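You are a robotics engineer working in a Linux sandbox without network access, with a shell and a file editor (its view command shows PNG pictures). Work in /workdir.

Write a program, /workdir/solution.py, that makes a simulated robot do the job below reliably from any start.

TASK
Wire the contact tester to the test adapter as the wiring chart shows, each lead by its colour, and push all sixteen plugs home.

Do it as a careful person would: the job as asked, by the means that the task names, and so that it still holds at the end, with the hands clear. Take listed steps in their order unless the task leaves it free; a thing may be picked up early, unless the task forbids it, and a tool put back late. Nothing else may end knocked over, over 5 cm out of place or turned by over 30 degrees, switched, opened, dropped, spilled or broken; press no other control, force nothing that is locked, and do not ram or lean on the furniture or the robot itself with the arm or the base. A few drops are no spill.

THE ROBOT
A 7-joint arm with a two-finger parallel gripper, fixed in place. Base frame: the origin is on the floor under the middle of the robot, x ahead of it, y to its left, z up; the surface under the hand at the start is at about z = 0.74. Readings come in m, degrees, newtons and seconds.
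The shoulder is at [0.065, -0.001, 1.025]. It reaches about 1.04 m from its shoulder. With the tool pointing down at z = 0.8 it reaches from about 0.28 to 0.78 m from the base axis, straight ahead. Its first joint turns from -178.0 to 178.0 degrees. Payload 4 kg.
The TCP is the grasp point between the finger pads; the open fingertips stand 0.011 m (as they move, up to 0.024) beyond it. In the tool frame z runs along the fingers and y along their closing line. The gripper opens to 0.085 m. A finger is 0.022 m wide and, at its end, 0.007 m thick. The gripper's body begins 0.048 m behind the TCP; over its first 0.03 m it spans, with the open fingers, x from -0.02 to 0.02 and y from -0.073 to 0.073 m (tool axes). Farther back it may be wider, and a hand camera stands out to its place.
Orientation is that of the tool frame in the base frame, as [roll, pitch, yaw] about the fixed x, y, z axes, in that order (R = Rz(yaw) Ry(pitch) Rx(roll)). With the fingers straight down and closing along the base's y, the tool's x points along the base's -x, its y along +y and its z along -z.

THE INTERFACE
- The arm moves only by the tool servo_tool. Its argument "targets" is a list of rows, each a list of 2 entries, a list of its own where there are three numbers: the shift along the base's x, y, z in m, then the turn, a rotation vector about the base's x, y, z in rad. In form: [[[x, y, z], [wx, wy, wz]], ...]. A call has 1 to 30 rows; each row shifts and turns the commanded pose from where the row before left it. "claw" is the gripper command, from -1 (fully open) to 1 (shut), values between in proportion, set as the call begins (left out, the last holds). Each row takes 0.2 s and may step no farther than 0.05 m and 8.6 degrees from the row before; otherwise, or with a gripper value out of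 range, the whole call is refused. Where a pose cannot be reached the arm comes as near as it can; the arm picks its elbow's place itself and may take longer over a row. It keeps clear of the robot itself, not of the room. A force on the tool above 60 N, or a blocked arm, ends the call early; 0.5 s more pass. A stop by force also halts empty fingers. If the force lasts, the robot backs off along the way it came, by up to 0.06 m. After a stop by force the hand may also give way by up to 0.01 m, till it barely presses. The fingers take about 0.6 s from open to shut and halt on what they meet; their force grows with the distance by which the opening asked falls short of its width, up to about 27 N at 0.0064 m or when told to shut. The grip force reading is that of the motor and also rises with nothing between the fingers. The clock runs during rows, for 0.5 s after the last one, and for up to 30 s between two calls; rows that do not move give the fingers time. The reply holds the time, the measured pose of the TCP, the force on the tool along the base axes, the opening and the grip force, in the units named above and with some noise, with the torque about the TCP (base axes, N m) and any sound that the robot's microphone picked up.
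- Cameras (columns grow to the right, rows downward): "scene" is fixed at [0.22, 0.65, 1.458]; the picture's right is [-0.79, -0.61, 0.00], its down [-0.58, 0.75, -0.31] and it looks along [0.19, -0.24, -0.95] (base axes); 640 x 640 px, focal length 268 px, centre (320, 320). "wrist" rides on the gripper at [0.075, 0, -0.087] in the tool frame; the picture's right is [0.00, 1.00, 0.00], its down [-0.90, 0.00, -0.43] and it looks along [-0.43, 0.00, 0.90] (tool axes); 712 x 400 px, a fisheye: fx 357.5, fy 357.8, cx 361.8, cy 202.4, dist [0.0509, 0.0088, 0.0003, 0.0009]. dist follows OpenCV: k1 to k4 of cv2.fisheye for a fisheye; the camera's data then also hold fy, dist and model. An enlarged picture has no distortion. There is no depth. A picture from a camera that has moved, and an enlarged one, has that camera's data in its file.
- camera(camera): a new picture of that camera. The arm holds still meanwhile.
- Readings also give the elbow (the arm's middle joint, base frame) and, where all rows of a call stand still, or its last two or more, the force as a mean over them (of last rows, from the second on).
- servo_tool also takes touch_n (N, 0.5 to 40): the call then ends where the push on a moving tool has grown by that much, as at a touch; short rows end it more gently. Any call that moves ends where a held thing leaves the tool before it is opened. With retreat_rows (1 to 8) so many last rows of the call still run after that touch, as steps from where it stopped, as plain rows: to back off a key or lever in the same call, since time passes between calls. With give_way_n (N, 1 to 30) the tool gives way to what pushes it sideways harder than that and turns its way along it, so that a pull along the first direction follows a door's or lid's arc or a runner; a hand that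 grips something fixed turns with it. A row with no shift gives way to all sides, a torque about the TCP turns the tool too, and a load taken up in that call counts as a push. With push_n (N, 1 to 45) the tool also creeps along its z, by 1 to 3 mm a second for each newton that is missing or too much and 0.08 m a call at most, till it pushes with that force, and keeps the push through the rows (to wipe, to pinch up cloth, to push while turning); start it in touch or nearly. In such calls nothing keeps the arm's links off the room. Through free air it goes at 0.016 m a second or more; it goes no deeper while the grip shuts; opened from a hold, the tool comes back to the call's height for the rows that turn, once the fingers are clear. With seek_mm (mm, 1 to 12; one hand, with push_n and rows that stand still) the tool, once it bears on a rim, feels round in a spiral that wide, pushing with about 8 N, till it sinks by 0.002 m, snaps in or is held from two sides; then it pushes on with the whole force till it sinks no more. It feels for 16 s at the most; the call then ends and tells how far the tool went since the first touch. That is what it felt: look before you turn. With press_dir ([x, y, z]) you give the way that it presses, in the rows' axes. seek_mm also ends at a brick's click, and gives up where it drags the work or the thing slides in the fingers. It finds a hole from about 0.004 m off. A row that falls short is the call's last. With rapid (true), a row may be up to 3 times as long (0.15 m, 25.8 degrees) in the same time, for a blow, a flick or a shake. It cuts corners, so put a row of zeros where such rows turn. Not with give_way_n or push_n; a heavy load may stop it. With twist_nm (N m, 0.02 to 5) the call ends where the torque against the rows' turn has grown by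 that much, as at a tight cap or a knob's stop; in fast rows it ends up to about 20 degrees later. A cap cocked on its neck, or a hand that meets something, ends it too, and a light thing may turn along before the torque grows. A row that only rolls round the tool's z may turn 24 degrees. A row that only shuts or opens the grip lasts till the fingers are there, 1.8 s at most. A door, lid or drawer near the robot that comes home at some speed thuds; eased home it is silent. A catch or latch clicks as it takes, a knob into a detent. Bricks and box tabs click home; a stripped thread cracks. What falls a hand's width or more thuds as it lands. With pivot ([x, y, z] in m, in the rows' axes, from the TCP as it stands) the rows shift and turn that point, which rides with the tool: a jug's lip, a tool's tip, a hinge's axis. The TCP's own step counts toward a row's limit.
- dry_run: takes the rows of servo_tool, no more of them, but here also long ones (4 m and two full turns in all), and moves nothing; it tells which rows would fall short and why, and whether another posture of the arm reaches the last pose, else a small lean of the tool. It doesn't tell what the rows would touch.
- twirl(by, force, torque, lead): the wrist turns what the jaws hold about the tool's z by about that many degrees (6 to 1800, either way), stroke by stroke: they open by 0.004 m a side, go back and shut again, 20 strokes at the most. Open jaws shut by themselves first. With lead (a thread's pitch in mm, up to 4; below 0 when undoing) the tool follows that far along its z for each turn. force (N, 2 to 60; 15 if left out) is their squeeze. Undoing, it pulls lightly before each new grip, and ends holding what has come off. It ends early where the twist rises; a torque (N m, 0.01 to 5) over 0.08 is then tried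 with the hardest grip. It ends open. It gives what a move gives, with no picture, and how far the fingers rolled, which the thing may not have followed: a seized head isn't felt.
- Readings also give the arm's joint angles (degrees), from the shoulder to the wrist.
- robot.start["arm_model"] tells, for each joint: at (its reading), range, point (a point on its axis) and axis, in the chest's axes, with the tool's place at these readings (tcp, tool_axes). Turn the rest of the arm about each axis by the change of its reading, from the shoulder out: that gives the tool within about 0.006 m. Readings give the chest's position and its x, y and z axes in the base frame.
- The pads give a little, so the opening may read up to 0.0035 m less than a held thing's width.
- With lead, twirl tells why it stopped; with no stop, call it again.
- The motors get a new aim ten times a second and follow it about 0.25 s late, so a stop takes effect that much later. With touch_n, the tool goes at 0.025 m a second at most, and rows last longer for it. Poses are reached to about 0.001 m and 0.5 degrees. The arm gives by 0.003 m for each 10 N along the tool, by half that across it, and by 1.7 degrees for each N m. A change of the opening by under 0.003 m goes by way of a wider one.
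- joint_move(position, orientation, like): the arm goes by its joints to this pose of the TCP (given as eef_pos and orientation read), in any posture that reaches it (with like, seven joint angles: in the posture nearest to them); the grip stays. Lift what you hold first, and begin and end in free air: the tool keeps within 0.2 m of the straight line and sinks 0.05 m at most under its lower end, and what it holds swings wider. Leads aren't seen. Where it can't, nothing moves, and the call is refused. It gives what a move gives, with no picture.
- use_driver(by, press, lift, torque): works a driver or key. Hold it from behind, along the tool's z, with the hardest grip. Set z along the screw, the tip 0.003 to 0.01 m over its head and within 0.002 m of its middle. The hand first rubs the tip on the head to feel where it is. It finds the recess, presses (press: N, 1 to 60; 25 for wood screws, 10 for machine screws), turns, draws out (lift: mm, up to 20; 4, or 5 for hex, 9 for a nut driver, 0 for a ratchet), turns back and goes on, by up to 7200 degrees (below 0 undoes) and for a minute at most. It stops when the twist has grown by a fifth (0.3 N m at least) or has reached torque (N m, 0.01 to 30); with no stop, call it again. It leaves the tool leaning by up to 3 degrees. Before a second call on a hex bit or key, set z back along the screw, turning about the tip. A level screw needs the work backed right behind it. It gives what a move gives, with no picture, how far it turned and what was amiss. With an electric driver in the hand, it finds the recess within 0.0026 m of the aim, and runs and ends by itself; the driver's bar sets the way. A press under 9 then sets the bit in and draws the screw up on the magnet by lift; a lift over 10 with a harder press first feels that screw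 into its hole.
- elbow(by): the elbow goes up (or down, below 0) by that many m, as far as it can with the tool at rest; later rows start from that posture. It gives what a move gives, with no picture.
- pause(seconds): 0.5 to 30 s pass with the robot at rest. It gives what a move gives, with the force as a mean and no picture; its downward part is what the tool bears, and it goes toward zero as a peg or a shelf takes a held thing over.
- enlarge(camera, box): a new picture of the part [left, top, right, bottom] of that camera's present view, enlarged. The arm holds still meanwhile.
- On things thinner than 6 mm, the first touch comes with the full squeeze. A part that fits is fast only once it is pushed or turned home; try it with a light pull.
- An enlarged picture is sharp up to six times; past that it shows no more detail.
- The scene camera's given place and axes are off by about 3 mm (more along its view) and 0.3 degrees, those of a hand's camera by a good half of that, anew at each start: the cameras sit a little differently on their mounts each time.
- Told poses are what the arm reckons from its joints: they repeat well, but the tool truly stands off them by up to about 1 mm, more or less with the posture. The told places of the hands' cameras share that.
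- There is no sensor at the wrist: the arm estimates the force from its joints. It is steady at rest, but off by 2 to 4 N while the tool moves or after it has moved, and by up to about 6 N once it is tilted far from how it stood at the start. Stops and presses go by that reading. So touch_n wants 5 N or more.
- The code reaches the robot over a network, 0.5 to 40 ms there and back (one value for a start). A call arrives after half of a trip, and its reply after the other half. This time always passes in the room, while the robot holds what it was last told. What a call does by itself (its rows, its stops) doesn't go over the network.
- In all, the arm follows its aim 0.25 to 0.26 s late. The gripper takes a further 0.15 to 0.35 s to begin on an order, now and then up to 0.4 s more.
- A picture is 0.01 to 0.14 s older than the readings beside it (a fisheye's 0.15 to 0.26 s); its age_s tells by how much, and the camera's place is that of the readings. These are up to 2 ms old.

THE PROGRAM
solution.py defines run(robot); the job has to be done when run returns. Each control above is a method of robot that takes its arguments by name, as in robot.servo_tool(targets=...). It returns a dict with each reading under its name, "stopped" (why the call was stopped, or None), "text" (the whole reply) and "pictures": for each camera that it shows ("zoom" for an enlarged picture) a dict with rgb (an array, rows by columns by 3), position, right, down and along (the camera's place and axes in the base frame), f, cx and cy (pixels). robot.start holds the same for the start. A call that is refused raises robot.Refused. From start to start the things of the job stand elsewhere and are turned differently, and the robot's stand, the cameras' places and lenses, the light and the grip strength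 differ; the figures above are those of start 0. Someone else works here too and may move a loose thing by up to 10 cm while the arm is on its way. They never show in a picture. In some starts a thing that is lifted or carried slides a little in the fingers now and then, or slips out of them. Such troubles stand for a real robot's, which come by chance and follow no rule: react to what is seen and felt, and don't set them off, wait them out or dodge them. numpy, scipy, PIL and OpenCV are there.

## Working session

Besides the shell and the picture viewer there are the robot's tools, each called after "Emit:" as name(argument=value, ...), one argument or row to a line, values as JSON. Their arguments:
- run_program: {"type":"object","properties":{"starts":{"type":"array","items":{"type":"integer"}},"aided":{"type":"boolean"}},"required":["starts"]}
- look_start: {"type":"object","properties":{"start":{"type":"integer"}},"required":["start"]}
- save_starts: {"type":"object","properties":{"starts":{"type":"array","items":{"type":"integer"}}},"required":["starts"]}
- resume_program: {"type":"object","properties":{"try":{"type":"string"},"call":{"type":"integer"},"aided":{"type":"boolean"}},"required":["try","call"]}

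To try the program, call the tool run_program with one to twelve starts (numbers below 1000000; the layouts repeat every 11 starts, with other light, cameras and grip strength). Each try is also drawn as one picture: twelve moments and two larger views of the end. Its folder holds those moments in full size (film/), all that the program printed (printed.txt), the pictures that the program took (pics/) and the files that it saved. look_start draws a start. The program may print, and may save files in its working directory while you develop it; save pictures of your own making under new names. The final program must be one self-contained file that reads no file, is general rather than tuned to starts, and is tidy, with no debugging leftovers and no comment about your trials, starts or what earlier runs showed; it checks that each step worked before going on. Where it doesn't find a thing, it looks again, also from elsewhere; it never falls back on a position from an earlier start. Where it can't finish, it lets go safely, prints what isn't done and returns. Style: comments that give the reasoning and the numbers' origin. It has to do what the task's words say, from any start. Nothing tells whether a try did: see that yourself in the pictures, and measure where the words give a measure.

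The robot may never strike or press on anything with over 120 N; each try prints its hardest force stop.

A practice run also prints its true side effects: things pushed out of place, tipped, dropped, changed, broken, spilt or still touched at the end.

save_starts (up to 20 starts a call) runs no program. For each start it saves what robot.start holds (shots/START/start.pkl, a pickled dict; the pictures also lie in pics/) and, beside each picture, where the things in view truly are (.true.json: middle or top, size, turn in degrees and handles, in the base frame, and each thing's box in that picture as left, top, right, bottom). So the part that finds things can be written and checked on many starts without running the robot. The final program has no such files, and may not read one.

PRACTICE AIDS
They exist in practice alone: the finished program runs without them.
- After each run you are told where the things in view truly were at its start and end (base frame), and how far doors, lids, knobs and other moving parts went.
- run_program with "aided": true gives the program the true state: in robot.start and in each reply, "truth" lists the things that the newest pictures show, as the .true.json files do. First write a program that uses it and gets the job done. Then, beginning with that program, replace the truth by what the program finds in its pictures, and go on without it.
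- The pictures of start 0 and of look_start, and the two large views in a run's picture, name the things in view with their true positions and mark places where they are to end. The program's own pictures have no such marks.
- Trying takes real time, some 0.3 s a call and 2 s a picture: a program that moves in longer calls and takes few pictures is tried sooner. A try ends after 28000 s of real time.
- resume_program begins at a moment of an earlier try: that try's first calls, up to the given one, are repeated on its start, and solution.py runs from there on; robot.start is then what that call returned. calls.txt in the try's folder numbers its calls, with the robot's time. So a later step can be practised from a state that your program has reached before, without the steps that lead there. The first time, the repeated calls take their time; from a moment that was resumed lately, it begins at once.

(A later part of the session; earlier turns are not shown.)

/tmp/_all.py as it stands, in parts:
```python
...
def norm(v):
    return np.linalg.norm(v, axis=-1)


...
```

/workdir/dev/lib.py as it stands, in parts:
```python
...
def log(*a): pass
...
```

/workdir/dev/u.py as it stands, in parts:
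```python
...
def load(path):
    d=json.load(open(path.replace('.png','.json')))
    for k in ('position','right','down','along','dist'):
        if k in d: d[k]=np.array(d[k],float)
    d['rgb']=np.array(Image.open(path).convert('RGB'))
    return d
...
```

```bash
cd /workdir; python3 - <<'E'
import pickle,glob,numpy as np
f=sorted(glob.glob('shots/*/start.pkl'))[0]
s=pickle.load(open(f,'rb'))
m=s['arm_model']
for k,v in m.items(): print(k,v)
print({k:v for k,v in s.items() if k not in('pictures','arm_model','text','truth')})
E
grep -h "SHORT" runs/0[23]*/log.txt | cut -c1-160 | tail -30; ls dev
```

```text
at [75.04, 16.45, 12.47, 79.84, -3.54, 84.09, 117.33]
range [[-175.0, 175.0], [-126.0, 126.0], [-175.0, 175.0], [2.0, 145.0], [-175.0, 175.0], [-117.0, 117.0], [-175.0, 175.0]]
point [[0.06, 0.0, -0.1284], [0.0652, -0.0014, 0.0], [0.0867, 0.0545, 0.2018], [0.0964, 0.1149, 0.4032], [0.1859, 0.302, 0.3813], [0.2341, 0.3957, 0.3704], [0.2339, 0.3958, 0.203]]
axis [[0.0, 0.0, 1.0], [-0.9661, 0.2582, 0.0], [-0.0731, -0.2735, -0.9591], [-0.8898, 0.4523, -0.0612], [-0.4563, -0.8839, 0.1029], [-0.8886, 0.4588, 0.0003], [0.0002, -0.0002, 1.0]]
slides [False, False, False, False, False, False, False]
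tcp [0.2338, 0.3959, 0.0609]
tool_axes [[-1.0, -0.0004, 0.0002], [-0.0004, 1.0, 0.0002], [-0.0002, 0.0002, -1.0]]
{'stopped': None, 'time_s': 0.0, 'eef_pos': [0.2338, 0.3959, 1.0858], 'orientation': [-180.0, 0.0, -180.0], 'contact_force': [0.0, 0.0, 0.0], 'moment': [0.0, 0.0, 0.0], 'gripper_width': 0.0853, 'finger_force': 0.0, 'joint angles': [75.0, 16.4, 12.5, 79.8, -3.5, 84.1, 117.3], 'elbow': [0.0961, 0.1151, 1.4279], 'chest position': [-0.0001, -0.0001, 1.0249], 'chest axes': [[1.0, 0.0002, 0.0], [-0.0002, 1.0, 0.0], [0.0, 0.0, 1.0]]}
[113 231/377] SHORT [0.4321 0.1301 0.159 ] [0.4343 0.1352 0.0827] [ 15.4  75.5 -15.3   1.4  12.4  93.6 102.2]
[114 249/301] SHORT [0.4336 0.1316 0.1597] [0.4347 0.1355 0.0827] [ 15.4  75.6 -15.5   1.1  12.9  93.3 102.8]
[124 270/317] SHORT [0.4346 0.1305 0.1603] [0.4349 0.1351 0.0827] [ 15.3  75.1  -8.9   2.1   6.4  93.  102.9]
[135 292/334] SHORT [0.4341 0.1317 0.1625] [0.4348 0.1355 0.0827] [ 15.7  74.7  10.    1.8 -12.4  93.5 103.2]
[1 5/7] SHORT [ 0.3394 -0.197   0.3284] [ 0.3095 -0.1683  0.3167] [142.4 -64.7  51.1  95.9  54.4 117.2 175.3]
[5 16/19] SHORT [ 0.3402 -0.1986  0.329 ] [ 0.3095 -0.1683  0.3167] [142.3 -64.5  51.4  95.7  54.2 117.4 175.3]
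[9 27/30] SHORT [ 0.3385 -0.1969  0.3284] [ 0.3095 -0.1683  0.3167] [142.6 -64.7  51.2  95.8  54.3 117.4 175.5]
[288 702/1396] SHORT [-0.0838 -0.1082  0.4656] [-0.1601  0.1067  0.4741] [ 24.   12.9 -92.4  83.7  41.   85.7 -69.3]
[323 808/1574] SHORT [-0.1109 -0.0961  0.4702] [-0.2035  0.0982  0.488 ] [ 21.6  11.8 -89.5  82.5  34.8  77.8 -50.9]
[1 5/7] SHORT [ 0.2729 -0.2712  0.3028] [ 0.2528 -0.2207  0.2951] [143.2 -68.3  55.6  91.8  61.6 117.5 175.3]
[5 16/27] SHORT [ 0.2728 -0.2714  0.3023] [ 0.2528 -0.2207  0.2951] [143.2 -68.4  55.5  92.   61.6 117.6 175.4]
[9 26/42] SHORT [ 0.2737 -0.2708  0.3031] [ 0.2528 -0.2207  0.2951] [143.  -68.3  55.4  91.9  61.7 117.4 175.6]
[299 738/1449] SHORT [-0.1088 -0.049   0.4743] [-0.1636  0.1087  0.4742] [175.7  -8.4  92.9  77.9  16.   82.7 -21.2]
[302 740/1454] SHORT [-0.1085 -0.0477  0.4719] [-0.1241  0.0141  0.2864] [176.1 -10.5  90.2  78.3  19.   83.  -23.7]
[297 713/884] SHORT [-0.0826 -0.1098  0.4636] [-0.1601  0.1058  0.4732] [ 23.3  12.4 -92.4  84.2  40.5  85.2 -69.2]
[301 714/862] SHORT [-0.1066 -0.0488  0.4739] [-0.1633  0.1076  0.474 ] [173.7  -7.4  92.8  78.4  14.3  81.9 -19.5]
[304 715/864] SHORT [-0.107  -0.0468  0.4717] [-0.123   0.0136  0.2866] [175.3  -7.9  93.8  78.5  15.   81.7 -20. ]
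[330 783/942] SHORT [-0.1066 -0.0486  0.4729] [-0.1632  0.1077  0.4714] [175.6  -7.9  93.9  78.2  15.1  82.3 -20.3]
aim.py
cl.py
e0.py
e1.py
e10.py
e11.py
e12.py
e13.py
e14.py
e15.py
e16.py
e2.py
e3.py
e4.py
e5.py
e6.py
e7.py
e8.py
e9.py
ed.py
ed30.py
ed31.py
ed32.py
ed33.py
ed34.py
ed35.py
ed36.py
ed37.py
ed38.py
ed39.py
ed40.py
ed41.py
ev.sh
fa.py
frames.pkl
g1.py
g10.py
g11.py
g12.py
g13.py
g14.py
g15.py
g16.py
g17.py
g18.py
g19.py
g2.py
g20.py
g21.py
g22.py
g3.py
g4.py
g5.py
g6.py
g7.py
g8.py
g9.py
hp.py
hq.py
hs.py
lg.sh
lib.py
lib0.py
m.py
mk.sh
modes.py
picks.py
rep.py
res.py
sh.py
show.sh
src_v1
src_v2
src_v3
src_v4
src_v5
src_v6
src_v7
src_v8
t.py
t10.py
t11.py
t12.py
t13.py
t2.py
t20.py
t21.py
t22.py
t23.py
t24.py
t25.py
t26.py
t27.py
t28.py
t3.py
t30.py
t31.py
t32.py
t33.py
t4.py
t5.py
t6.py
t7.py
t8.py
t9.py
th.py
tw.py
u.py
zz.py
```

```bash
cd /workdir/dev; cat lib.py | head -40; cat > t34.py <<'E'
import re,glob,numpy as np
U,F,H=0.4208,0.3143,0.3095
def j2(w):
    r=np.linalg.norm(w); lift=np.arccos((r*r+U*U-F*F)/(2*r*U)); return np.degrees(np.arccos(w[2]/r)-lift)
rows=[]
for f in sorted(glob.glob('../runs/0[23]*/log.txt')):
    L=open(f).read().splitlines()
    c=[l for l in L if ' calib ' in l]
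    if not c: continue
    sh=np.array(re.findall(r'\[([^\]]*)\]',c[-1])[-1].split(),float)
    for i,l in enumerate(L):
        if '  haul' in l:
            b=re.findall(r'\[([^\]]*)\]',l)
            if len(b)<4: continue
            over=np.array(b[1].split(),float); rest=np.array(b[2].split(),float); z=np.array(b[3].split(),float)
            top=float(l.split(']')[3].split()[0])
            inward=np.sign(0.16-rest[0])*np.array([1,0,0]); spot=rest-0.03*inward+np.array([0,0.055,0])
            P=[over+[0,0,.28],over+[0,0,top],spot+[0,0,top],spot+0.06*inward+[0,-.1,.33],spot+.13*inward+[0,-.11,.24]]
            js=[j2(p-H*z-sh) for p in P]
            bad=any('SHORT' in x or 'CONTORT' in x for x in L[i+1:i+3])
            rows.append((min(js),f.split('/')[2],np.round(js),over.round(2),top,z.round(2),bad,sh.round(2)))
rows.sort(key=lambda r:r[0])
print(len(rows))
for r in rows[:45]: print(*r[1:])
E
python3 t34.py
```

```text
import glob, pickle, json, os, sys
_src=''.join(open(f).read() for f in sorted(glob.glob('/workdir/src/[1-8]*.py')))
open('/tmp/_all.py','w').write(_src)
exec(compile(_src,'/tmp/_all.py','exec'))
from u import mont, Image
np.set_printoptions(precision=4,suppress=True,linewidth=180,legacy='1.25')
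def log(*a): pass
def dump(*a): pass
def views(run,only=None):
    "dict call number -> View of a try"
    run=glob.glob('/workdir/runs/*'+run)[0]
    fs=sorted(glob.glob(run+'/pics/*_zoom.json'),key=lambda f:int(os.path.basename(f).split('_')[0])); J=[json.load(open(f)) for f in fs]
    out={};k=0
    with open(run+'/views.pkl','rb') as f:
        while True:
            try: d=pickle.load(f)
            except EOFError: break
            pb=d['origin']+d['frame']@d['place']
            while not (abs(J[k]['f']-d['f'])<.06 and abs(J[k]['cx']-d['cx'])<.06 and abs(J[k]['cy']-d['cy'])<.06 and norm(pb-J[k]['position'])<0.012): k+=1
            if only is None or d['n'] in only:
                d['rgb']=np.array(Image.open(fs[k][:-4]+'png').convert('RGB'))
                v=View(d,d['place'],d['axes']);v.tool=d['tool'];v.opening=d['opening'];v.d=d;v.n=d['n'];out[d['n']]=v
            k+=1
    return out
556
025_start51 [-4. -8. 25.  8.  9.] [-0.08 -0.12  0.  ] 0.46 [-0.09  0.33 -0.94] False [ 0.07 -0.44  0.28]
023_start29 [-4. -8. 27.  9. 11.] [-0.08 -0.12  0.  ] 0.46 [-0.09  0.33 -0.94] False [ 0.07 -0.44  0.28]
030_start62 [-4. -7. 25.  8.  9.] [-0.08 -0.12  0.  ] 0.47 [-0.09  0.33 -0.94] True [ 0.07 -0.44  0.28]
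036_start139 [-4. -7. 26.  8.  9.] [-0.08 -0.12  0.  ] 0.47 [-0.09  0.33 -0.94] True [ 0.07 -0.44  0.28]
024_start40 [-2. -6. 25.  8.  9.] [-0.08 -0.1   0.  ] 0.46 [-0.09  0.33 -0.94] False [ 0.07 -0.44  0.28]
036_start141 [ 1. -5. 29. 12. 13.] [ 0.41 -0.12  0.  ] 0.47 [ 0.35  0.35 -0.87] False [ 0.12 -0.44  0.28]
025_start53 [ 1. -5. 28. 12. 13.] [ 0.41 -0.12  0.  ] 0.46 [ 0.35  0.35 -0.87] False [ 0.12 -0.44  0.28]
030_start64 [ 1. -5. 29. 12. 13.] [ 0.41 -0.12  0.  ] 0.47 [ 0.35  0.35 -0.87] False [ 0.12 -0.44  0.28]
025_start47 [ 2. -4. 28. 12. 12.] [ 0.4  -0.12  0.  ] 0.46 [ 0.    0.5  -0.87] False [ 0.17 -0.44  0.28]
036_start139 [-0. -4. 26.  8.  9.] [-0.09 -0.09  0.  ] 0.47 [-0.09  0.33 -0.94] True [ 0.07 -0.44  0.28]
036_start135 [ 2. -3. 29. 13. 12.] [ 0.4  -0.12  0.  ] 0.47 [ 0.    0.5  -0.87] False [ 0.17 -0.44  0.28]
030_start58 [ 2. -3. 29. 13. 12.] [ 0.4  -0.12  0.  ] 0.47 [ 0.    0.5  -0.87] False [ 0.17 -0.44  0.28]
030_start63 [ 2. -3. 29. 13. 17.] [-0.09 -0.12  0.  ] 0.47 [-0.25  0.43 -0.87] False [ 0.02 -0.54  0.28]
036_start140 [ 3. -3. 29. 13. 17.] [-0.09 -0.12  0.  ] 0.47 [-0.25  0.43 -0.87] False [ 0.02 -0.54  0.28]
025_start52 [ 3. -3. 29. 14. 17.] [-0.09 -0.12  0.  ] 0.46 [-0.25  0.43 -0.87] False [ 0.02 -0.54  0.28]
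023_start25 [ 1. -3. 31. 13. 12.] [ 0.4  -0.12  0.  ] 0.46 [ 0.17  0.3  -0.94] False [ 0.17 -0.44  0.28]
024_start36 [ 1. -2. 31. 13. 12.] [ 0.4  -0.12  0.  ] 0.46 [ 0.17  0.3  -0.94] False [ 0.17 -0.44  0.28]
030_start58 [ 4. -2. 28. 12. 11.] [-0.11 -0.11  0.  ] 0.47 [-0.13  0.48 -0.87] True [ 0.17 -0.44  0.28]
025_start46 [ 4. -1. 29. 13. 16.] [-0.14 -0.12  0.  ] 0.46 [-0.35  0.35 -0.87] False [ 0.12 -0.49  0.28]
025_start47 [ 4. -1. 30. 14. 12.] [-0.08 -0.12  0.  ] 0.46 [ 0.    0.5  -0.87] False [ 0.17 -0.44  0.28]
036_start134 [ 4. -1. 27. 12. 14.] [-0.14 -0.12  0.  ] 0.47 [-0.35  0.35 -0.87] False [ 0.12 -0.49  0.28]
030_start58 [ 4. -1. 29. 13. 12.] [-0.08 -0.12  0.  ] 0.47 [ 0.    0.5  -0.87] True [ 0.17 -0.44  0.28]
036_start135 [ 4. -1. 29. 13. 12.] [-0.08 -0.12  0.  ] 0.47 [ 0.    0.5  -0.87] True [ 0.17 -0.44  0.28]
023_start25 [ 3. -1. 33. 14. 13.] [-0.08 -0.12  0.  ] 0.46 [-0.17  0.3  -0.94] False [ 0.17 -0.44  0.28]
025_start53 [ 3. -1. 29. 11. 11.] [-0.13 -0.12  0.  ] 0.46 [-0.17  0.3  -0.94] False [ 0.12 -0.44  0.28]
023_start31 [ 3. -1. 29. 11. 11.] [-0.13 -0.12  0.  ] 0.46 [-0.17  0.3  -0.94] False [ 0.12 -0.44  0.28]
024_start36 [ 3. -1. 34. 14. 13.] [-0.08 -0.12  0.  ] 0.46 [-0.17  0.3  -0.94] False [ 0.17 -0.44  0.28]
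024_start42 [ 3. -0. 29. 11. 11.] [-0.13 -0.12  0.  ] 0.46 [-0.17  0.3  -0.94] False [ 0.12 -0.44  0.28]
030_start62 [ 4.  0. 15. -0.  0.] [-0.1  -0.06  0.  ] 0.47 [-0.09  0.33 -0.94] False [ 0.07 -0.44  0.28]
025_start44 [ 5. -0. 30. 14. 15.] [-0.11 -0.12  0.  ] 0.46 [-0.35  0.35 -0.87] False [ 0.17 -0.49  0.28]
036_start139 [ 4.  0. 15. -0.  1.] [-0.09 -0.06  0.  ] 0.47 [-0.09  0.33 -0.94] False [ 0.07 -0.44  0.28]
036_start139 [ 5. -0. 32. 15. 14.] [ 0.41 -0.12  0.  ] 0.47 [ 0.35  0.35 -0.87] False [ 0.07 -0.44  0.28]
036_start143 [ 5.  0. 31. 14. 16.] [-0.11 -0.12  0.  ] 0.47 [-0.35  0.35 -0.87] False [ 0.17 -0.49  0.28]
030_start62 [ 5.  0. 32. 15. 14.] [ 0.41 -0.12  0.  ] 0.47 [ 0.35  0.35 -0.87] False [ 0.07 -0.44  0.28]
030_start55 [ 5.  0. 31. 14. 15.] [ 0.45 -0.12  0.  ] 0.47 [ 0.25  0.43 -0.87] False [ 0.17 -0.49  0.28]
025_start51 [ 6.  0. 32. 15. 15.] [ 0.41 -0.12  0.  ] 0.46 [ 0.35  0.35 -0.87] False [ 0.07 -0.44  0.28]
030_start55 [ 6.  0. 30. 13. 14.] [-0.11 -0.12  0.  ] 0.47 [-0.35  0.35 -0.87] False [ 0.17 -0.49  0.28]
036_start143 [ 6.  0. 30. 13. 14.] [ 0.45 -0.12  0.  ] 0.47 [ 0.25  0.43 -0.87] False [ 0.17 -0.49  0.28]
036_start134 [ 6.  0. 33. 15. 15.] [ 0.41 -0.12  0.  ] 0.47 [ 0.25  0.43 -0.87] False [ 0.12 -0.49  0.28]
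025_start46 [ 6.  1. 32. 15. 15.] [ 0.41 -0.12  0.  ] 0.46 [ 0.25  0.43 -0.87] False [ 0.12 -0.49  0.28]
025_start47 [10.  6. 17.  1.  1.] [ 0.43 -0.05  0.  ] 0.46 [ 0.17  0.3  -0.94] False [ 0.17 -0.44  0.28]
030_start62 [ 4.  1. 25.  8.  9.] [-0.13 -0.07  0.  ] 0.47 [-0.09  0.33 -0.94] False [ 0.07 -0.44  0.28]
036_start135 [10.  7. 18.  2.  1.] [ 0.43 -0.06  0.  ] 0.47 [ 0.17  0.3  -0.94] False [ 0.17 -0.44  0.28]
025_start45 [ 7.  2. 32. 16. 18.] [-0.16 -0.12  0.  ] 0.46 [-0.25  0.43 -0.87] False [ 0.07 -0.54  0.28]
036_start133 [ 8.  2. 32. 15. 17.] [-0.16 -0.12  0.  ] 0.47 [-0.13  0.48 -0.87] False [ 0.07 -0.54  0.28]/workdir/dev/t34.py:4: RuntimeWarning: invalid value encountered in arccos
  r=np.linalg.norm(w); lift=np.arccos((r*r+U*U-F*F)/(2*r*U)); return np.degrees(np.arccos(w[2]/r)-lift)
```

```bash
cd /workdir; cat src/40_plugs.py; cat dev/rep.py
```

```text
# ---------------------------------------------------------------------------
# Plugs in pictures
# ---------------------------------------------------------------------------
class Plug:
    """The middle of a plug's body, and the unit vector toward its pin."""

    def __init__(self, centre, axis, score=0.0):
        self.centre, self.axis, self.score = centre, axis, score

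    def at(self, s):
        return self.centre + s * self.axis

    def gripped(self, p, R):
        """Its pose in the frame of a tool whose pads have centred it."""
        return Plug((self.centre - p) @ R * [1, 0, 1], unit(self.axis @ R * [1, 0, 1]))

    def distance(self, points):
        q = points - self.centre
        return norm(q - np.clip(q @ self.axis, TAIL_END, PIN_END)[..., None] * self.axis)

    def __repr__(self): return "Plug(%s h%.0f up%.0f s%.2f)" % ((self.centre * 1000).round(1), heading_of(self.axis), np.degrees(np.arcsin(self.axis[2])), self.score)  #D


def score_of(plug):
    return plug.score


def probes(along, across):
    return np.array([(*s, side * w, side * d) for s in along for w, d in across for side in (-1, 1)])


# Where a plug's outline must (True) and mustn't show its colour. A place is given along the
# axis and across it, each as (multiple of the body's apparent half size, metres added).
OUTLINE = [(True, probes([(-0.6, 0), (-0.2, 0), (0.2, 0), (0.6, 0)], [(1, -0.0012), (0.3, 0)])),
           (False, probes([(-0.6, 0), (-0.2, 0), (0.2, 0), (0.6, 0)], [(1, 0.0014)])),
           (True, probes([(1, -0.0015), (-1, 0.002)], [(0.5, 0)])),
           (False, probes([(1, 0.0015), (1, 0.004)], [(0, 0.0034)])),       # beside the pin
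           (True, probes([(0, -0.021), (0, -0.024)], [(0, 0.002)])),        # the tail
           (False, probes([(-1, -0.003), (-1, -0.007)], [(0, 0.006)])),
           (True, probes([(0, -0.029), (0, -0.032), (0, -0.036)], [(0, 0)]))]   # the wire


def plug_scorer(views, colour):
    """A function of centres and axes that tells how well (0 to 1) the views show such a plug."""
    maps = []
    for view in views:
        # Where another lead lies, this one may be under it. White and black have look-alikes.
        others = np.max([paint_map(view, other) for other in PAINTS
                         if other not in (colour, "white", "black")], axis=0)
        uncovered = view.known * (1 - cv2.dilate(others, np.ones((3, 3))))
        paint = blur(paint_map(view, colour), 0.0006 * view.f / view.place[2])
        maps.append(np.dstack([paint * uncovered, uncovered, view.known]))
    table = np.vstack([places for _, places in OUTLINE])
    cuts = np.cumsum([0] + [len(places) for _, places in OUTLINE[:-1]])
    wanted = np.array([present for present, _ in OUTLINE])

    def score(centres, axes, least_views=2):
        total, count = 0.0, 0.0
        side = unit(np.cross(NEARLY_UP, axes))     # plugs come to rest on a flat
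        for view, image in zip(views, maps):
            sight = unit(centres - view.place)
            across = np.cross(axes, sight)
            sine, across = np.maximum(norm(across), 0.3), unit(across)
            width = BODY_ROUND + (BODY_SIDE - BODY_ROUND) * (
                abs(dot(across, side)) + abs(dot(across, np.cross(axes, side))))
            length = BODY_HALF - BODY_ROUND + (
                BODY_ROUND + (width - BODY_ROUND) * abs(dot(axes, sight))) / sine
            s = table[:, 0] * length[:, None] + table[:, 1]
            w = table[:, 2] * width[:, None] + table[:, 3]
            points = centres[:, None] + s[..., None] * axes[:, None] + w[..., None] * across[:, None]
            seen = sample(image, view.pixel(points))
            sums = np.add.reduceat(seen, cuts, axis=1)
            share = np.minimum((sums[..., 0] + 0.05) / (sums[..., 1] + 0.1), 1)
            fit = np.prod(0.1 + 0.9 * np.where(wanted, share, 1 - share), axis=1) ** 0.5
            weight = ramp(seen[..., 2].mean(axis=1), 0.7, 0.9)
            total, count = total + weight * np.log(fit), count + weight
        return np.exp(total / (count + 1e-6)) * ramp(count, least_views - 1, least_views)

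    return score


def sunk(centres, axes):
    """How deep plugs in these poses would stick in the fixed things."""
    s, radius = np.array([(PIN_END, 0.001), (0.012, BODY_SIDE), (-0.012, BODY_SIDE), (TAIL_END, 0.002)]).T
    return np.max(radius - room_at(centres[:, None] + s[:, None] * axes[:, None], 0), axis=1)


def refine_plug(score, plug, reach=0.002):
    """The best pose near a guess. Height and tilt show only weakly from above, and pin up looks
    much like pin down. So what is usual wins a close call: lying flat, else hanging pin down."""
    def fit(axis):
        side = unit(np.cross(NEARLY_UP, axis))
        swings = np.array([side, np.cross(axis, side)])

        def merit(x):
            centres, axes = x[:, :3], unit(axis + x[:, 3:] @ swings)
            return (score(centres, axes) * ramp(sunk(centres, axes), 0.012, 0.001)
                    - 0.15 * np.maximum(axes[:, 2], 0))

        x, value = climb(merit, np.append(plug.centre, [0, 0]), [reach, reach, 2 * reach, 0.1, 0.2], 3)
        return Plug(x[:3], unit(axis + x[3:] @ swings), value)

    plug = max(fit(plug.axis), fit(unit(level(heading_of(plug.axis)) - 0.6 * UP)), key=score_of)
    z = BODY_SIDE + PANEL_Z * (plug.centre[2] > PANEL_Z)
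    if abs(plug.centre[2] - z) < 0.01 and abs(plug.axis[2]) < 0.6:
        x, value = climb(lambda x: score(np.insert(x[:, :2], 2, z, axis=1), level(x[:, 2])),
                         np.append(plug.centre[:2], heading_of(plug.axis)), [reach, reach, 6], 3)
        if value > plug.score - 0.05:
            return Plug(np.append(x[:2], z), level(x[2]), value)
    return plug


def find_plugs(views, colour):
    """The loose plugs of a colour that two or more views show, in any pose, the best first."""
    score, guesses = plug_scorer(views, colour), []
    view = views[0]
    mask = cv2.morphologyEx((paint_map(view, colour) > 0.5).astype(np.uint8), cv2.MORPH_CLOSE,
                            np.ones((3, 3)))
    depth = cv2.distanceTransform(mask, cv2.DIST_L2, 5)
    scale = view.f * abs(view.axes[2, 2]) / view.place[2]   # pixels per metre on the mat
    # A plug is a patch too thick for a wire and too thin for a box or the chart.
    thick = (depth > 0.0033 * scale) & (ndimage.maximum_filter(depth, int(0.02 * scale)) < 0.017 * scale)
    peaks = blur(depth * thick, 0.005 * scale)
    rows, columns = np.nonzero(thick & (peaks == ndimage.maximum_filter(peaks, int(0.012 * scale))))
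    heading, rise = grid(np.arange(0, 360, 12.0), np.radians([-80, -60, -40, -20, 0, 20, 45]))
    axes = np.tile(level(heading) * np.cos(rise)[:, None] + UP * np.sin(rise)[:, None], (4, 1))
    shifts = np.repeat([-0.006, -0.002, 0.002, 0.006], len(heading))[:, None] * axes
    solid = [blur(paint_map(v, colour), 0.003 * scale) + 0.6 * (1 - v.known) for v in views[1:]]
    spots = np.column_stack([columns, rows]) + 0.5
    # A patch that is larger than a plug may be two that touch on the mat, with middles round about.
    pairs = view.at_height(spots[blur(mask, 0.009 * scale)[rows, columns] > 0.62], BODY_SIDE)
    radius, bearing = grid([BODY_SIDE, 0.012], np.arange(0, 360, 30.0))
    beside = (pairs[:, None] + radius[:, None] * level(bearing)).reshape(-1, 3)
    centres = list(beside[in_the_open(beside) & (sample(depth, view.pixel(beside)) > 0.0045 * scale)])
    for spot in spots[np.unique(spots // (0.006 * scale), axis=0, return_index=True)[1]]:
        line = view.at_height(spot, np.arange(-0.3, 0.14, 0.003))
        agree = np.mean([sample(image, v.pixel(line)) for v, image in zip(views[1:], solid)], axis=0)
        agree *= room_at(line, 0) > -0.003
        tops = np.nonzero((agree == ndimage.maximum_filter(agree, 9)) & (agree > 0.55))[0]
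        centres += list(line[tops[np.argsort(-agree[tops])[:3]]])
    for centre in centres:
        values = score(centre + shifts, axes) * ramp(sunk(centre + shifts, axes), 0.016, 0.005)
        best = values.argmax()
        guesses.append(Plug(centre + shifts[best], axes[best], values[best]))
    guesses.sort(key=score_of, reverse=True)
    guesses = [guess for i, guess in enumerate(guesses) if guess.score > 0.15
               and all(norm(guess.at(PIN_END) - other.at(PIN_END)) > 0.008 for other in guesses[:i])]
    found, plugs = [refine_plug(score, guess) for guess in guesses[:12]], []
    for plug in sorted(found, key=score_of, reverse=True):
        # A patch in a picture can belong to one plug only.
        if plug.score > 0.4 and all(norm(v.pixel(plug.centre) - v.pixel(other.centre)) > 0.008 * scale
                                    for other in plugs for v in views):
            plugs.append(plug)
    return plugs


def in_the_open(points):
    """Do they lie on the mat beside the boxes?"""
    x, z = points[..., 0], points[..., 2]
    return (z > 0) & (z < 0.045) & ((x < TESTER[0]) | (x > ADAPTER[3]))


def lying_points(views, colours, bodies=False):
    """Points of these leads where they lie on the mat, or just of the tops of their plugs' bodies.
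    Only what all views show in the same place counts, which leaves out wires in the air."""
    xs, ys = np.arange(MAT[0], MAT[3], 0.0015), np.arange(MAT[1], MAT[4], 0.0015)
    z, grow = (BODY_SIDE, 1) if bodies else (0.002, 2)
    leads = [view.plan(xs, ys, z, np.max([paint_map(view, colour) for colour in colours], axis=0))
             for view in views]
    lead = np.array([cv2.dilate(image, np.ones((grow, grow))) > 0.5 for image in leads])
    known = np.array([view.plan(xs, ys, z, view.known) > 0.99 for view in views])
    mask = (np.all(lead | ~known, axis=0) & known.any(axis=0)).astype(np.uint8)
    if bodies:
        mask = cv2.morphologyEx(mask, cv2.MORPH_OPEN, cv2.getStructuringElement(cv2.MORPH_ELLIPSE, (7, 7)))
    j, i = np.nonzero(mask[::2, ::2])
    points = np.column_stack([xs[2 * i], ys[2 * j], np.full(len(i), 2 * z - 0.001)])
    return points[room_at(points + 0.01 * UP) > 0.002]


class Clutter:
    """Points of the wires and of the plugs that lie on the mat."""

    def __init__(self, views):
        self.wires = lying_points(views, PAINTS)
        # Pins have no colour to go by, so they are added to the plugs that are recognised.
        pins = [plug.at(np.arange(0.018, PIN_END, 0.002)[:, None]) + 0.002 * UP for colour in PAINTS
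                for plug in find_plugs(views, colour)[:2] if in_the_open(plug.centre)]
        self.plugs = np.vstack([lying_points(views, PAINTS, bodies=True)] + pins)

    def around(self, plug):
        """Wire points and plug points, without those of this plug and of its wire's start."""
        stub = Plug(plug.at(-0.03), plug.axis)
        return [points[(plug.distance(points) > 0.0105) & (stub.distance(points) > 0.007)]
                for points in (self.wires, self.plugs)]


def trace_wire(views, colour, plug):
    """Points, 6 mm apart, along the first 10 cm of a plug's wire, as far as it lies on the mat."""
    maps = [blur(paint_map(view, colour), 0.001 * view.scale(plug.centre)) for view in views]
    points, heading = [np.append(plug.at(TAIL_END)[:2], 0.003)], heading_of(-plug.axis)
    while len(points) < 18:
        headings = heading + np.arange(-24, 25, 3.0)
        ahead = points[-1] + np.array([0.004, 0.008, 0.012])[:, None, None] * level(headings)
        fits = np.min([sample(image, view.pixel(ahead)) for view, image in zip(views, maps)], axis=0)
        if fits.mean(axis=0).max() < 0.25:
            break
        heading = headings[fits.mean(axis=0).argmax()]
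        points.append(points[-1] + 0.006 * level(heading))
    return np.array(points)


def lies_on(view, upper, lower):
    """Does the lead of one colour interrupt that of another, somewhere on the open mat?"""
    scale = view.scale(view.at_height(view.centre, 0.0))
    top, bottom = (blur(paint_map(view, colour), 0.0007 * scale) for colour in (upper, lower))
    patches = ndimage.label(top > 0.35)[0]
    top *= np.bincount(patches.ravel())[patches] > 0.0001 * scale ** 2      # more than a shiny pin
    unlike = [norm(view.rgb * view.gains - PAINTS[colour]) for colour in (upper, lower)]
    points = view.at_height(np.argwhere((top > 0.5) & (unlike[0] < unlike[1]))[:, ::-1] + 0.5, 0.005)
    points = points[in_the_open(points) & (room_at(points) > 0)]
    # From a crossing, each of them runs on straight to both sides.
    for image, steps, least in [(top, [-5, -3, 3, 5], 0.35), (bottom, [-12, -9, -6, 6, 9, 12], 0.6)]:
        arms = np.array(steps)[:, None, None, None] / 1000 * level(np.arange(0, 180, 10.0))[:, None]
        points = points[sample(image, view.pixel(points + arms)).min(axis=0).max(axis=0) > least]
    lies_on.last = len(points) / scale ** 2 * 1e6  #D
    return len(points) > (0.0017 * scale) ** 2      # two wires cross in a patch 3 mm square


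def pitched(pitch):
    """Tool-frame unit vector, `pitch` degrees from the tool's z toward its x."""
    return level(pitch)[..., [1, 2, 0]]


def pitch_of(held):
    return np.degrees(np.arctan2(held.axis[0], held.axis[2]))


def outline_of(*parts):
    """Parts of a plug's outline, as points on spheres: (along the axis, radius, bearing from the
    pin, share of the body's flats, weight)."""
    end = BODY_HALF - BODY_ROUND
    halves = {
        "pin": [(PIN_END - 0.0016, 0.0015, b, 0, 3) for b in (8, 25, 45)]
        + [(s, 0.0019, 90, 0, 1) for s in (0.025, 0.0275, 0.030)],
        "ends": [(end, BODY_ROUND, 0.01, share, 3) for share in (0.4, 0.7, 1)]
        + [(np.sign(90 - b) * end, BODY_ROUND, b, 1, 2) for b in (20, 45, 130, 150)],
        "flanks": [(s, BODY_ROUND, 90, 1, 1) for s in np.linspace(-0.01, 0.01, 5)],
        "tail": [(s, np.interp(s, (TAIL_END, -BODY_HALF), (0.00275, 0.0045)), 100, 0, 1.5)
                 for s in (-0.0205, -0.0225, -0.0245)]}
    half = np.vstack([halves[part] for part in parts])
    return np.vstack([half, half * [1, 1, -1, 1, 1]]).T[..., None]


def outline_scorer(view, edges, outline):
    """A function that tells how much (0 to 1) of a plug's outline the view shows. It takes centres,
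    axes and how far (degrees) the flats are rolled from facing along `facing`."""
    s, radius, bearing, share, weight = outline
    ahead, aside = np.cos(np.radians(bearing)), np.sin(np.radians(bearing))

    def score(centres, axes, roll, facing):
        centre, axis = centres[:, None], axes[:, None]
        sight = unit(centre + s * axis - view.place)
        across = unit(np.cross(sight, axis))
        normals = ahead * np.cross(across, sight) + aside * across
        toward = unit(np.cross(facing, axis))
        side = np.cross(axis, toward)
        flats = [np.cos(a) * toward + np.sin(a) * side for a in np.radians([roll, roll + 90])]
        corner = (BODY_SIDE - BODY_ROUND) * sum(np.sign(dot(normals, n))[..., None] * n for n in flats)
        corner = (share > 0) * (corner - (1 - share) * dot(corner, side)[..., None] * side)
        points = centre + s * axis + corner + radius * normals
        return edge_support(view, edges, points, normals) @ weight[:, 0] / weight.sum()

    return score


def sharpen_plug(views, plug):
    """A loose plug's pose by its edges. Colour alone leaves its height open by up to 1 cm."""
    outline = outline_of("pin", "ends", "flanks", "tail")
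    coarse, fine = ([outline_scorer(view, edge_map(view, max(0.8, sharpness * view.scale(plug.centre))),
                                    outline) for view in views] for sharpness in (0.0007, 0.0003))

    def fit(start, roll, scorers, steps, halvings):
        sight = unit(sum(unit(view.place - start.centre) for view in views))
        side = unit(np.cross(sight, start.axis))
        shifts = np.array([side, np.cross(sight, side), sight])
        swings = np.array([side, np.cross(start.axis, side)])

        def pose(x):
            return start.centre + x[..., :3] @ shifts, unit(start.axis + x[..., 3:] @ swings)

        def merit(x):
            fits = [score(*pose(x), roll, NEARLY_UP) for score in scorers]
            return np.mean(fits, axis=0) * ramp(sunk(*pose(x)), 0.02, 0.0015)

        x, value = climb(merit, np.zeros(5), steps, halvings)
        return Plug(*pose(x), value), roll

    def laid(seen, z, slope):
        centre = np.mean([view.at_height(view.pixel(seen.centre), z) for view in views], axis=0)
        return Plug(centre, unit(level(heading_of(seen.axis)) - slope * UP), plug.score)

    starts = [plug]
    if 0 < plug.centre[2] < 0.045:      # it may just as well lie on the mat
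        starts += [laid(plug, 0.0075, 0.05), laid(plug, 0.012, 0.25)]
    rough = sorted((fit(start, roll, coarse, [0.0007, 0.0007, 0.002, 0.03, 0.1], 0)
                    for start in starts for roll in (0, 25, -25, 45)), key=lambda result: result[0].score)
    best = max((fit(start, roll, fine, [0.0003, 0.0003, 0.001, 0.015, 0.05], 1)[0]
                for start, roll in rough[-4:]), key=score_of)
    log("  sharp", plug, best)  #D
    if best.score < 0.45:
        best = plug
    # Level and this low, it lies on the mat or on a wire. Reaching too deep only ends in a touch.
    if 0 < best.centre[2] < 0.016 and abs(best.axis[2]) < 0.14:
        return laid(best, BODY_SIDE, 0)
    return Plug(best.centre, best.axis, plug.score)


def plainly_outlined(views, plug):
    """Do the views show the edges of both pin and body? This second opinion helps where the colour
    misleads, as where two plugs touch. The limits lie between what plugs and look-alikes reach."""
    side, fits = unit(np.cross(NEARLY_UP, plug.axis)), []
    along, aside, swing = (a[:, None] for a in grid(
        [-0.001, 0, 0.001], np.linspace(-0.0012, 0.0012, 7), np.linspace(-0.06, 0.06, 5)))
    poses = plug.centre + along * plug.axis + aside * side, unit(plug.axis + swing * side)
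    for view in views:
        edges = edge_map(view, 0.8)
        both = np.array([outline_scorer(view, edges, outline_of(*parts))(*poses, 0, NEARLY_UP)
                         for parts in (["pin"], ["ends", "flanks", "tail"])])
        fits.append(both[:, both.sum(axis=0).argmax()])
    return bool(np.all(np.mean(fits, axis=0) > (0.58, 0.48)))


def held_scorer(view, sharpness, parts=("pin", "ends", "tail")):
    """Like outline_scorer, for a plug between the pads (they hide its flanks), with poses in the
    tool frame and edges blurred by `sharpness` (m)."""
    p, R = view.tool
    edges = edge_map(view, sharpness * view.scale(p + 0.02 * R[:, 2]))
    score = outline_scorer(view, edges, outline_of(*parts))
    return lambda centres, axes, roll: score(p + centres @ R.T, axes @ R.T, roll, R[:, 1])


def measure_held(view, guess, play):
    """The pose of the held plug in the tool frame. The pads leave it two shifts and a swivel;
    the place of its tip and the apparent lengths of pin and body fix these. `play` scales how
    far from the guess it is sought: 1 is 5 mm and 8 degrees."""
    p, R = view.tool
    eye, start = (view.place - p) @ R, guess.at(PIN_END)
    away = unit((start - eye) * [1, 0, 1])
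    doubt = np.array([0.012, 0.004, 8, 0.003, 0.2]) * play
    coarse, fine = held_scorer(view, 0.00035), held_scorer(view, 0.00013)

    def pose(x):
        tip = start + x[:, :1] * np.cross(EY, away) + x[:, 1:2] * away + x[:, 3:4] * EY
        axis = unit(pitched(pitch_of(guess) + x[:, 2]) + (guess.axis[1] + x[:, 4:]) * EY)
        return tip - PIN_END * axis, axis

    def merit(score, roll):
        return lambda x: score(*pose(x), roll) - 0.02 * norm(x / doubt) ** 2

    tries = np.column_stack(grid(*[np.arange(-round(n * play), round(n * play) + 1) * step for n, step
                                   in [(10, 0.0005), (2, 0.002), (3, 2.5)]], [0], [0]))
    results = []
    for roll in rolls(view.opening):
        for x in tries[np.argsort(-merit(coarse, roll)(tries))[:6]]:
            x, _ = climb(merit(coarse, roll), x, [0.0002, 0.0007, 1.2, 0.0003, 0.01], 0)
            results.append(climb(merit(fine, roll), x, [0.0001, 0.0005, 0.9, 0.0001, 0.004], 2))
    x, value = max(results, key=lambda result: result[1])
    return Plug(*(a[0] for a in pose(x[None])), value)


def rolls(opening):
    """How far a plug may be turned from lying flat against the pads, if it holds them so far apart."""
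    width = (opening / 2 - BODY_ROUND) / (BODY_SIDE - BODY_ROUND)
    roll = 45 - np.degrees(np.arccos(np.clip(width, 1, np.sqrt(2)) / np.sqrt(2)))
    return (roll, -roll) if roll > 10 else (0,)


def search_held(view):
    """The pose of a plug that may sit anywhere between the pads."""
    x, z, pitch = grid(np.arange(-0.02, 0.015, 0.0008), np.arange(0.004, 0.034, 0.004), np.arange(-18, 125, 4.0))
    centres, axes = np.column_stack([x, 0 * x, z]), pitched(pitch)
    values = held_scorer(view, 0.00045)(centres, axes, rolls(view.opening)[0])
    bests = [np.argmax(values * (pitch // 27 == band)) for band in np.unique(pitch // 27)]
    return max((measure_held(view, Plug(centres[i], axes[i]), 0.8) for i in bests), key=score_of)


def has_moved(view, before, now):
    """Does the held plug's body bear out its new pose? A wire across the pin can fake a move."""
    score, play = held_scorer(view, 0.00016, ("ends", "tail")), np.linspace(-3e-4, 3e-4, 5)[:, None] * EY
    old, new = (max(score(plug.centre + play, plug.axis + 0 * play, roll).max()
                    for roll in rolls(view.opening)) for plug in (before, now))
    log("  body", old, new)  #D
    return new > old + np.interp(new, (0.55, 0.7), (0.25, 0.1))


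def wire_across(view, socket):
    """Does a wire cross the bare panel round a socket's ring? The held pin hides the far side."""
    edges = edge_map(view, 0.0003 * view.scale(socket))
    px = view.pixel(socket + (RING_R + 0.002) * level(heading_of(view.place - socket) + np.arange(-150, 151)))
    return np.hypot(*(norm(sample(gradient, px)) for gradient in edges)).max() > 3.5


GAPS = np.arange(-0.001, 0.014, 0.00025)    # under a standing plug; it pops out at about 11 mm
HOME_GAP, PROUD_GAP = 0.0006, 0.0014        # views are good to 0.5 mm; a pinched wire leaves 2 mm


def seat_profile(view, socket, play):
    """How well a view shows a plug standing in a socket with each of the GAPS under its body, and
    how well it shows the ring. The plug is measured against that ring, which is sought within
    `play`, so that the camera's own error drops out."""
    edges = edge_map(view, max(0.8, 0.0002 * view.scale(socket)))
    toward = unit((view.place - socket) * [1, 1, 0])
    aside = np.cross(UP, toward)
    rim = level(heading_of(toward) + np.arange(-120, 121, 8.0))     # the plug hides the rest

    def ring(shifts):
        centres = socket + np.insert(shifts, 2, 0, axis=1)[:, None]
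        return (edge_support(view, edges, centres + RING_R * rim, rim).mean(axis=1)
                - 0.1 * (norm(shifts) / play) ** 2)

    shifts = np.column_stack(grid(*[np.arange(-play, play, 0.0004)] * 2))
    shift, ring_fit = climb(ring, shifts[ring(shifts).argmax()], [0.0002] * 2, 1)
    gap, sway = grid(GAPS, [-0.0004, -0.0002, 0, 0.0002, 0.0004])
    centres = socket + np.append(shift, BODY_HALF) + gap[:, None] * UP + sway[:, None] * aside
    score = outline_scorer(view, edges, outline_of("ends", "flanks", "tail"))
    fits = [score(centres, 0 * centres - UP, roll, aside) for roll in (0, 8, -8, 18, -18, 30, -30, 45)]
    seat_profile.last = shift  #D
    return np.max(fits, axis=0).reshape(len(GAPS), -1).max(axis=1), ring_fit


def standing_gap(views, socket, colour):
    """The gap under the plug of this colour in a socket, or infinity if the views show too little
    of it. A view counts as far as it is from the side and shows ring, outline and colour."""
    total, evidence = 0.0, 0.0
    for view in views:
        upper = view.pixel(socket + np.linspace(0.02, 0.04, 5)[:, None] * UP)
        weight = (ramp(sample(paint_map(view, colour), upper).mean(), 0.1, 0.5)
                  * ramp(norm(unit(socket - view.place)[:2]), 0.35, 0.6)
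                  * sample(view.known, view.pixel(socket[None]))[0])
        if weight > 0:
            profile, ring_fit = seat_profile(view, socket, 0.003)
            weight *= ramp(ring_fit, 0.45, 0.65) * ramp(profile.max(), 0.4, 0.55)
            total, evidence = total + weight * profile, evidence + weight
    return GAPS[np.argmax(total)] if evidence > 1.1 else np.inf


def rep(f,a,b):
    f='/workdir/src/'+f; s=open(f).read()
    assert s.count(a)==1,(f,s.count(a),a[:80])
    open(f,'w').write(s.replace(a,b))
def between(f,a,z,b):
    "replaces from a up to (not including) z"
    f='/workdir/src/'+f; s=open(f).read()
    assert s.count(a)==1,(f,s.count(a),a[:80])
    i=s.index(a); j=s.index(z,i+1) if z else len(s)
    open(f,'w').write(s[:i]+b+s[j:])
```

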